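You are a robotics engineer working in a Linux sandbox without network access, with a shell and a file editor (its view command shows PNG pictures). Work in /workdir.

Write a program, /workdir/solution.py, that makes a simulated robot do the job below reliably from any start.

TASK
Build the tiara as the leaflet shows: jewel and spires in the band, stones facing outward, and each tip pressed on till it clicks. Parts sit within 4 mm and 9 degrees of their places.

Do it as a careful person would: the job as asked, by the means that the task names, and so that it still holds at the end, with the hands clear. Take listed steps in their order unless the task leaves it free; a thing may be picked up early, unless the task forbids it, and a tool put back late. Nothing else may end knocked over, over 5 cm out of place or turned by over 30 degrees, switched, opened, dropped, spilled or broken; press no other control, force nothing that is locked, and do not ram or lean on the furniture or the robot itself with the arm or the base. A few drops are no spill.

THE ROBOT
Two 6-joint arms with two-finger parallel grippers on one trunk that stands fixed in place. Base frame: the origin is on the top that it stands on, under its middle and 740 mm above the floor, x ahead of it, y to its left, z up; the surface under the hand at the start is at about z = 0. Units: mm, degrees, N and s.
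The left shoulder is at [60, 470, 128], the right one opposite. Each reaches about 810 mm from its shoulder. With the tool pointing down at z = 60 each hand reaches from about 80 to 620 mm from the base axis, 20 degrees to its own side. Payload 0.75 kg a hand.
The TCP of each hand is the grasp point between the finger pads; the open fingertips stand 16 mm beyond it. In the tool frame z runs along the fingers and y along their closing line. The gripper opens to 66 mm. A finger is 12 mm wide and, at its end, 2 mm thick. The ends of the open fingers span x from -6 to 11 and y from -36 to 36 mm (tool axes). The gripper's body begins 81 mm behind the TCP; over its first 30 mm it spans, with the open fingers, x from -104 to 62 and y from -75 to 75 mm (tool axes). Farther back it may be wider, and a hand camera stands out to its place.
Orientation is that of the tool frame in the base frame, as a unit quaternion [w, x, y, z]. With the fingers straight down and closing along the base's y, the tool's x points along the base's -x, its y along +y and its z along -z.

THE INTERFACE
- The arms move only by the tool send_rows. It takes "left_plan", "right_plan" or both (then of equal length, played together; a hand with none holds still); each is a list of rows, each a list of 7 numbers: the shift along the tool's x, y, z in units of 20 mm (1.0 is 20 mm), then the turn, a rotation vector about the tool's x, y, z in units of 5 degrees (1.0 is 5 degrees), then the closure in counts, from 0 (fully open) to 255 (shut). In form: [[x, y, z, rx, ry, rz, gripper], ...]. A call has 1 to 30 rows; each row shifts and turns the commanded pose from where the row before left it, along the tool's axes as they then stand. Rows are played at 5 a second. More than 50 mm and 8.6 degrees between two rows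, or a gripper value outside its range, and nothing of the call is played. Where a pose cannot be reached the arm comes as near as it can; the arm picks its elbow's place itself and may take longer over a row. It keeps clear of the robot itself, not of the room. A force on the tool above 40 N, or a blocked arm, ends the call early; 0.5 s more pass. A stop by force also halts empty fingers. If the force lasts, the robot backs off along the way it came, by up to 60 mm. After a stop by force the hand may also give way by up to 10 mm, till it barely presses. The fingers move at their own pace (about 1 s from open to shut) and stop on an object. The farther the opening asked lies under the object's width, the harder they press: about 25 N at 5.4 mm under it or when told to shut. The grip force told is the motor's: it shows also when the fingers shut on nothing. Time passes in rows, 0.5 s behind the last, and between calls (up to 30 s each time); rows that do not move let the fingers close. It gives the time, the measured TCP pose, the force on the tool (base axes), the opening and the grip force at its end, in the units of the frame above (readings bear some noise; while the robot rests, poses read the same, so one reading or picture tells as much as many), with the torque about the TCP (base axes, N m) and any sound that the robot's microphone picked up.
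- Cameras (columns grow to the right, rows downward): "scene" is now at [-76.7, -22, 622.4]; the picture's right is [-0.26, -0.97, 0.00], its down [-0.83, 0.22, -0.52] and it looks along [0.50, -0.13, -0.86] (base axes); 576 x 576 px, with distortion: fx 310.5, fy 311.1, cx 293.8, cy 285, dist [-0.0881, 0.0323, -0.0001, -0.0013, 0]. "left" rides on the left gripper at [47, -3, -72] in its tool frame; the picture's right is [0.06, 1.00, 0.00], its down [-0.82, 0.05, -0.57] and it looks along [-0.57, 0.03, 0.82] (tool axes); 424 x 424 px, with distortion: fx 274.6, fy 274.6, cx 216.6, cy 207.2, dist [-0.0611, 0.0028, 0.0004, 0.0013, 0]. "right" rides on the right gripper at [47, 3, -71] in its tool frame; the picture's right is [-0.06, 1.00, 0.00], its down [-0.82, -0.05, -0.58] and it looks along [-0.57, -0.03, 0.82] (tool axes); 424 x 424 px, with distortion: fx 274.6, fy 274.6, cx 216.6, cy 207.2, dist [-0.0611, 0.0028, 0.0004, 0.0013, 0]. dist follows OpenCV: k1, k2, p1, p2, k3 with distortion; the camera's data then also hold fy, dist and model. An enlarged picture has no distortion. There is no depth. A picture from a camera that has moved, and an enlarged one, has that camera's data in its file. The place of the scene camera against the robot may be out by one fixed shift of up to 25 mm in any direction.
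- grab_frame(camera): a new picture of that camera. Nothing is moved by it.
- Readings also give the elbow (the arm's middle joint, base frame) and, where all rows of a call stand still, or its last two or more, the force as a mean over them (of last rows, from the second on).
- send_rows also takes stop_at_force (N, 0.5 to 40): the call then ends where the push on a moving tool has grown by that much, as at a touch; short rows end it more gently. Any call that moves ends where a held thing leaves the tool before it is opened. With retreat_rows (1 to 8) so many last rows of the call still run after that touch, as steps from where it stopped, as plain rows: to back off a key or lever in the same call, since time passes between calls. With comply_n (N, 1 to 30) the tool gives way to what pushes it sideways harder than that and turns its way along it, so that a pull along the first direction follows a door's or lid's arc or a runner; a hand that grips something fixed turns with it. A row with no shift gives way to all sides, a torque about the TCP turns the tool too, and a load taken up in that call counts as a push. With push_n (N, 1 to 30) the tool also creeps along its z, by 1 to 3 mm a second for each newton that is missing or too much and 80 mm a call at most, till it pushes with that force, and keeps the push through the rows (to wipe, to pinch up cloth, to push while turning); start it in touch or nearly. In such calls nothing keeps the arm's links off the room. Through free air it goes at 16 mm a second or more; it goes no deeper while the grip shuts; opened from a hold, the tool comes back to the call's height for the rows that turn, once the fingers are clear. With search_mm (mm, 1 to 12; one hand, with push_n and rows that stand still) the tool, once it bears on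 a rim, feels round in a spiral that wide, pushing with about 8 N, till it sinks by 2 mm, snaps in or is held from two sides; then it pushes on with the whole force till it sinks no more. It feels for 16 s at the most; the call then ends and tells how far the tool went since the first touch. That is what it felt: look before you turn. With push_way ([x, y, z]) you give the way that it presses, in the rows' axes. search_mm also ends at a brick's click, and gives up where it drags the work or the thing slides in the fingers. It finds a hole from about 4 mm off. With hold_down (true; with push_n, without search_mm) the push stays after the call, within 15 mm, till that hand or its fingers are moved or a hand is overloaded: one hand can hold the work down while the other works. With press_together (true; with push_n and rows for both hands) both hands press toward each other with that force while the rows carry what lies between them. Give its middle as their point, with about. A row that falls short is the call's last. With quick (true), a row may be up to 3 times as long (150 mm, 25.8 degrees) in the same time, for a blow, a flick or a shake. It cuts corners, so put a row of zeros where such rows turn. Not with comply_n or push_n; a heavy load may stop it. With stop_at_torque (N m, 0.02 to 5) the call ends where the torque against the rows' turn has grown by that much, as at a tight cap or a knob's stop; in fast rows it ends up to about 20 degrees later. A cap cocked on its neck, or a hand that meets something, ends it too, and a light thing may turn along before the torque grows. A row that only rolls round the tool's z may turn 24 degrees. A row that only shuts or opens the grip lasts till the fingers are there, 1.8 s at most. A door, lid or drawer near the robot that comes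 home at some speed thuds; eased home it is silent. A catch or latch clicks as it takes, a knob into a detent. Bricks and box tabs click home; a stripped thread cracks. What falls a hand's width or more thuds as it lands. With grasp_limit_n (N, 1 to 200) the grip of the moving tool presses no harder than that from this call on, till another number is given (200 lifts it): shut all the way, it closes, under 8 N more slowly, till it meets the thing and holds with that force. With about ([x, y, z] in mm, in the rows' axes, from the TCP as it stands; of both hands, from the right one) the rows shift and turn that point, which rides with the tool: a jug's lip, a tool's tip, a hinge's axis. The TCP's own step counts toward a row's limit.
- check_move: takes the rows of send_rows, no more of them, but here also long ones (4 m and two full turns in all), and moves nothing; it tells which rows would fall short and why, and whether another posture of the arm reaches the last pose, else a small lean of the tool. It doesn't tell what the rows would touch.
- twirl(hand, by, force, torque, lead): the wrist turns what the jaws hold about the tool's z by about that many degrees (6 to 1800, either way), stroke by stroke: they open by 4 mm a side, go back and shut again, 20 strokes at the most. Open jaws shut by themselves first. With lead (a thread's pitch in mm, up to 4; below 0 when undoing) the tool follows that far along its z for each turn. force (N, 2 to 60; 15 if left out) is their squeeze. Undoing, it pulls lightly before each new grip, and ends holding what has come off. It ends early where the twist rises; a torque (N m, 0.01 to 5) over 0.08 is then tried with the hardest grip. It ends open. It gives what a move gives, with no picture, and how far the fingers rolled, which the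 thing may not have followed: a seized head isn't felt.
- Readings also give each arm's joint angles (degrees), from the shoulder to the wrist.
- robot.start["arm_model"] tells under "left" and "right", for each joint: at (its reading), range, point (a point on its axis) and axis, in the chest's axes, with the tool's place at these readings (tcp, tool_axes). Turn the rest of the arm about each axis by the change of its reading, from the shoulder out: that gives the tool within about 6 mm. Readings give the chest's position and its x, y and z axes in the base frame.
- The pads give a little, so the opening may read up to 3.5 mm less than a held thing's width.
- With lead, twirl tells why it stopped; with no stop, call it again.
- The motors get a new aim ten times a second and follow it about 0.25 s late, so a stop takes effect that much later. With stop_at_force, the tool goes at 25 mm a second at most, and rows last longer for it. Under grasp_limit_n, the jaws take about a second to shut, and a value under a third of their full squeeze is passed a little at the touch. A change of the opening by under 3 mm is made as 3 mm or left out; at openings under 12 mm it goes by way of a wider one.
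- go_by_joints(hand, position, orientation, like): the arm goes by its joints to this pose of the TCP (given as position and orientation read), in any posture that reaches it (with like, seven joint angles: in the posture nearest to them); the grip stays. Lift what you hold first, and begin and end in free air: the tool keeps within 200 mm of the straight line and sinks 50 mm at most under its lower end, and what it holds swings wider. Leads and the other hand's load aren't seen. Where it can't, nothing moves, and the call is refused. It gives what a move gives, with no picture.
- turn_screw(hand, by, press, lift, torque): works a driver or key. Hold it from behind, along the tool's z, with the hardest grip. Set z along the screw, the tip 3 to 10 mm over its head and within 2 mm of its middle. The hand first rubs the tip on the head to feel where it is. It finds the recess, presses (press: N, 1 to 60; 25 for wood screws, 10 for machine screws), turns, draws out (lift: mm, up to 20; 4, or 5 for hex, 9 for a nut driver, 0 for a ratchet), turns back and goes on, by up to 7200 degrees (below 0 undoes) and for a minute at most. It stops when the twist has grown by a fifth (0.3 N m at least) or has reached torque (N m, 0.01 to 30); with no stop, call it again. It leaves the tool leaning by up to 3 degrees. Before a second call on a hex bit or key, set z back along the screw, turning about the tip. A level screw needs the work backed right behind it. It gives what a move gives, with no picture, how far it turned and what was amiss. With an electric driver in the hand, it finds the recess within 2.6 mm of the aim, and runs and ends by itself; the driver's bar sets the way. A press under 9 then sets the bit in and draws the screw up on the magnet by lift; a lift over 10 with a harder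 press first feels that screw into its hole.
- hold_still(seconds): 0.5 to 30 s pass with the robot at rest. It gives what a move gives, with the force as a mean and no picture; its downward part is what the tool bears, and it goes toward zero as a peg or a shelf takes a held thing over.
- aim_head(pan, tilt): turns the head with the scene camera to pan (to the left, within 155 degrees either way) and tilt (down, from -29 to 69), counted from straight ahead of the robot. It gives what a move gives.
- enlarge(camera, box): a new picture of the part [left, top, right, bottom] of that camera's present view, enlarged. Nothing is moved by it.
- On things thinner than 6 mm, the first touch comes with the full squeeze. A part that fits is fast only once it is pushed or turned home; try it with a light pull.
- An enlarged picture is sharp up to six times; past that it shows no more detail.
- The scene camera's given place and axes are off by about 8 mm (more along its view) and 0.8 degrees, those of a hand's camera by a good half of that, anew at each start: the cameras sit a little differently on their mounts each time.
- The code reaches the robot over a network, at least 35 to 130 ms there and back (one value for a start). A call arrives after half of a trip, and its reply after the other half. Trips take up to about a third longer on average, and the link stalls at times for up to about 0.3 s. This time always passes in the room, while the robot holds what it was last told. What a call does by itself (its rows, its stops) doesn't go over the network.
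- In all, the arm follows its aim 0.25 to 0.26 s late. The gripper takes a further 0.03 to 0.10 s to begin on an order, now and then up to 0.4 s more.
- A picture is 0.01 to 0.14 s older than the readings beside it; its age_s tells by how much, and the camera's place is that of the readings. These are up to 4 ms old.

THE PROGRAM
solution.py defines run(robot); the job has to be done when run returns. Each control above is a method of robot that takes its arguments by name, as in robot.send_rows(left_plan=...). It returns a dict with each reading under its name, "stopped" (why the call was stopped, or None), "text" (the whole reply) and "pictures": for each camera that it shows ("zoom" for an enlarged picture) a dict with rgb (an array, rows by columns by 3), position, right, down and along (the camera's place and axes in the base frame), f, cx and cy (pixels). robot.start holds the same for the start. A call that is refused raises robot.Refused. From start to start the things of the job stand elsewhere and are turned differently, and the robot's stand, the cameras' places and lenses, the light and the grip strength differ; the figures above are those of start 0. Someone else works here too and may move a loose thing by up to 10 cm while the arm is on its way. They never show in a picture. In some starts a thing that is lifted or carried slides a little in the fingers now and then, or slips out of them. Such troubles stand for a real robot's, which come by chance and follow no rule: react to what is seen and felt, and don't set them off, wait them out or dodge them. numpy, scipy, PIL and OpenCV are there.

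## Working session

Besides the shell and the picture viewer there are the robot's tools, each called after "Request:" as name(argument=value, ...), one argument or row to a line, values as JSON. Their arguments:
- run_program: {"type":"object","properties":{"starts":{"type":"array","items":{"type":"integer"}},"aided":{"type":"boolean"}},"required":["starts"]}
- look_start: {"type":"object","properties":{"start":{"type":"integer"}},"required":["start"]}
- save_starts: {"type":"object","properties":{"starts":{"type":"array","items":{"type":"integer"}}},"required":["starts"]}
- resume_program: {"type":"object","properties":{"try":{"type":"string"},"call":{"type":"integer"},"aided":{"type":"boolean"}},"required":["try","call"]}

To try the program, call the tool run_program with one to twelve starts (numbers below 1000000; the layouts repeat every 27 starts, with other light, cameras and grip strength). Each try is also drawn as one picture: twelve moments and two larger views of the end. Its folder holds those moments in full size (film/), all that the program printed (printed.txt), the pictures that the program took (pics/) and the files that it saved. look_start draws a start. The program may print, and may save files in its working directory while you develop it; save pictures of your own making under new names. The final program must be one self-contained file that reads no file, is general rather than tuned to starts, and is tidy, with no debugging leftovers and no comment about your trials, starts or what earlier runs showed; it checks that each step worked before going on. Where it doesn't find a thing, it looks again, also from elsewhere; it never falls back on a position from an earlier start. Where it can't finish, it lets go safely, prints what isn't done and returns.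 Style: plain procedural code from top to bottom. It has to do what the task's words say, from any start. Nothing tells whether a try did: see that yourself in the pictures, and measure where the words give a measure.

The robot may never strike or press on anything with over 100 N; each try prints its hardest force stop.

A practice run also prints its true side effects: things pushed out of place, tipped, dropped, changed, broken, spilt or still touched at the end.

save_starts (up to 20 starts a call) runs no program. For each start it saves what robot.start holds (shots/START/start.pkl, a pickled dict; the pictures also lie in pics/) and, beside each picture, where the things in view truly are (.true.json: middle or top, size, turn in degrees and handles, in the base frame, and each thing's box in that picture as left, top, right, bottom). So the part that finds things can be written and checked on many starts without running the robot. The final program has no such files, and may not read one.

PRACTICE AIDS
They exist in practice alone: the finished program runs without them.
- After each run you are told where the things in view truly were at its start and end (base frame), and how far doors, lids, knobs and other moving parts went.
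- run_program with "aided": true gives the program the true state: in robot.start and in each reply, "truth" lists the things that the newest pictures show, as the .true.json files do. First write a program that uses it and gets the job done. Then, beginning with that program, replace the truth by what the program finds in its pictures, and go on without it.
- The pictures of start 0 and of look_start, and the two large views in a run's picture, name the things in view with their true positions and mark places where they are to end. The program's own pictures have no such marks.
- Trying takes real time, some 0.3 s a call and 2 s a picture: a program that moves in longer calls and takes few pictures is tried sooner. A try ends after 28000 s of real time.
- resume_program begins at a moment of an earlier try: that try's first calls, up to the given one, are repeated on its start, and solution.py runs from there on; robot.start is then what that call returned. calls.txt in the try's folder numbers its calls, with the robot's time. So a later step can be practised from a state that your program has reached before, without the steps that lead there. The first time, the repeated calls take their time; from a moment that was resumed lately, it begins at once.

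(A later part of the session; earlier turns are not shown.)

View /workdir/v/s.png

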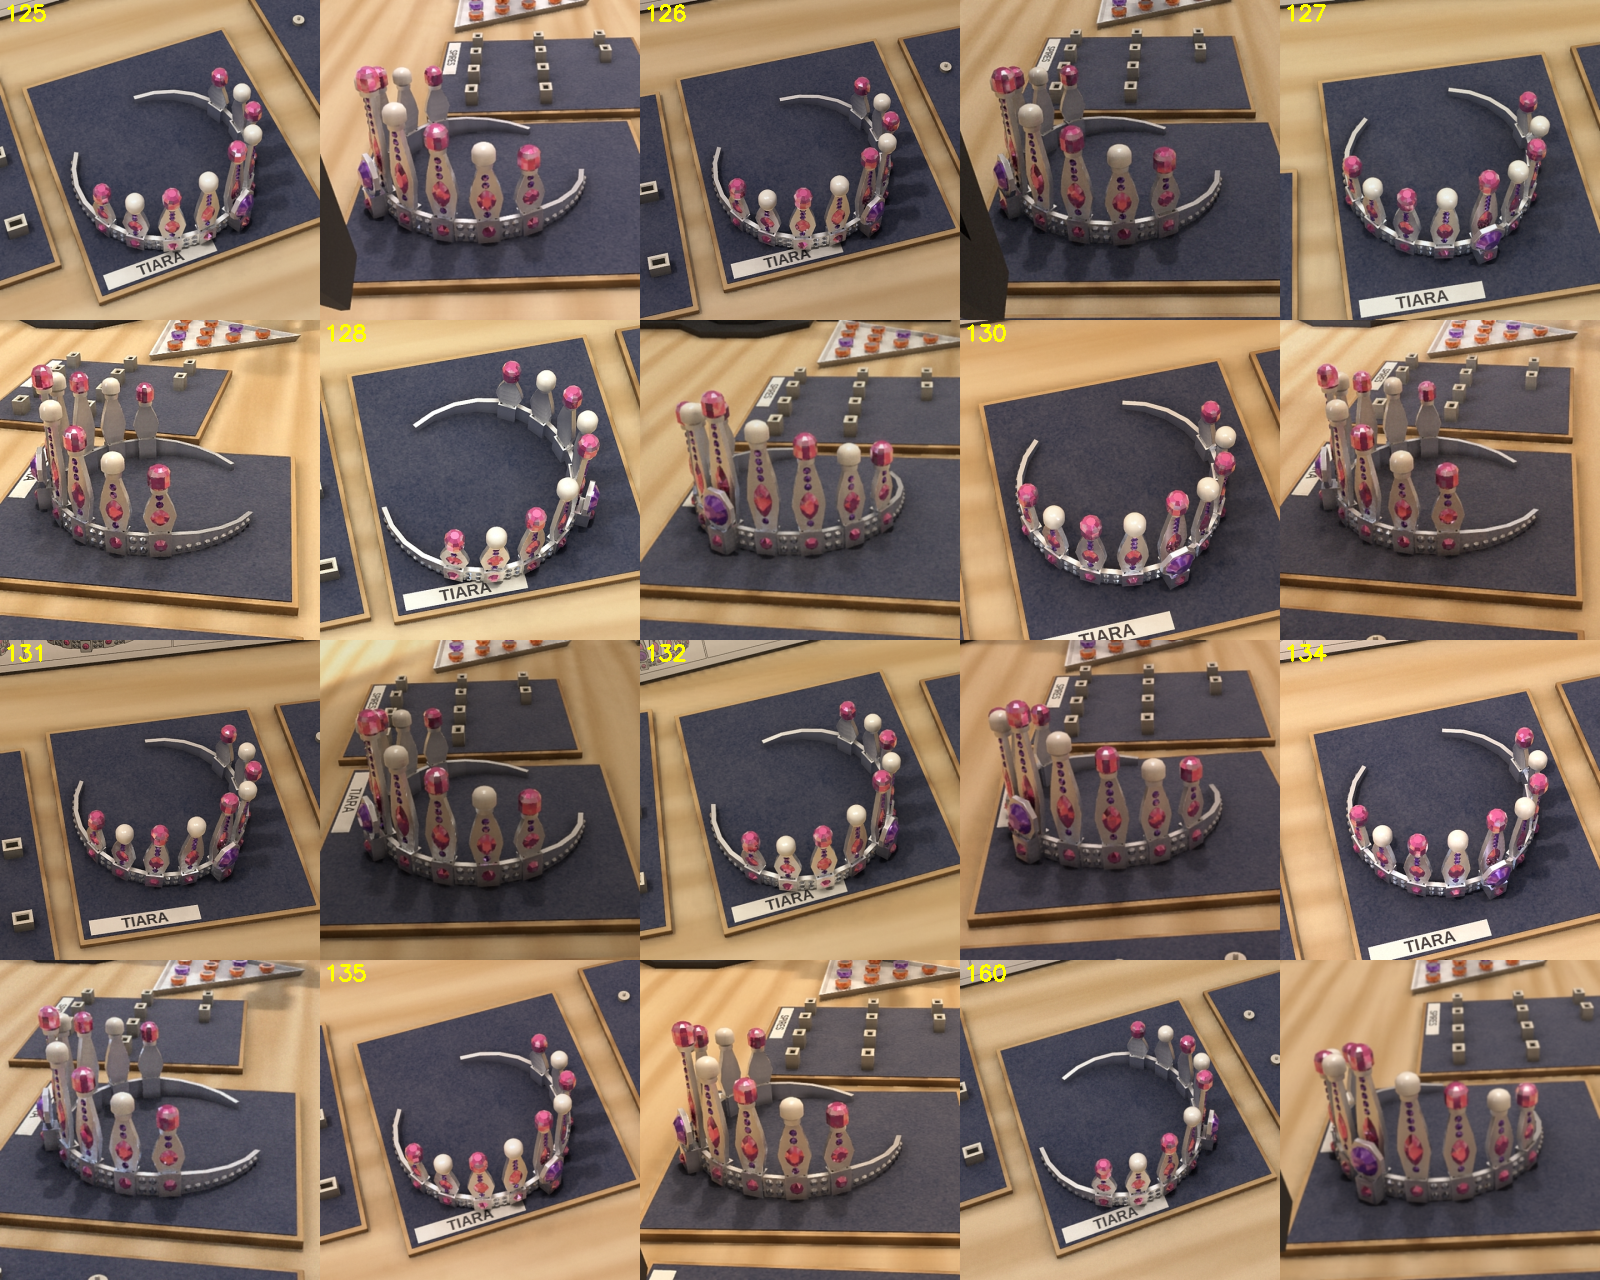

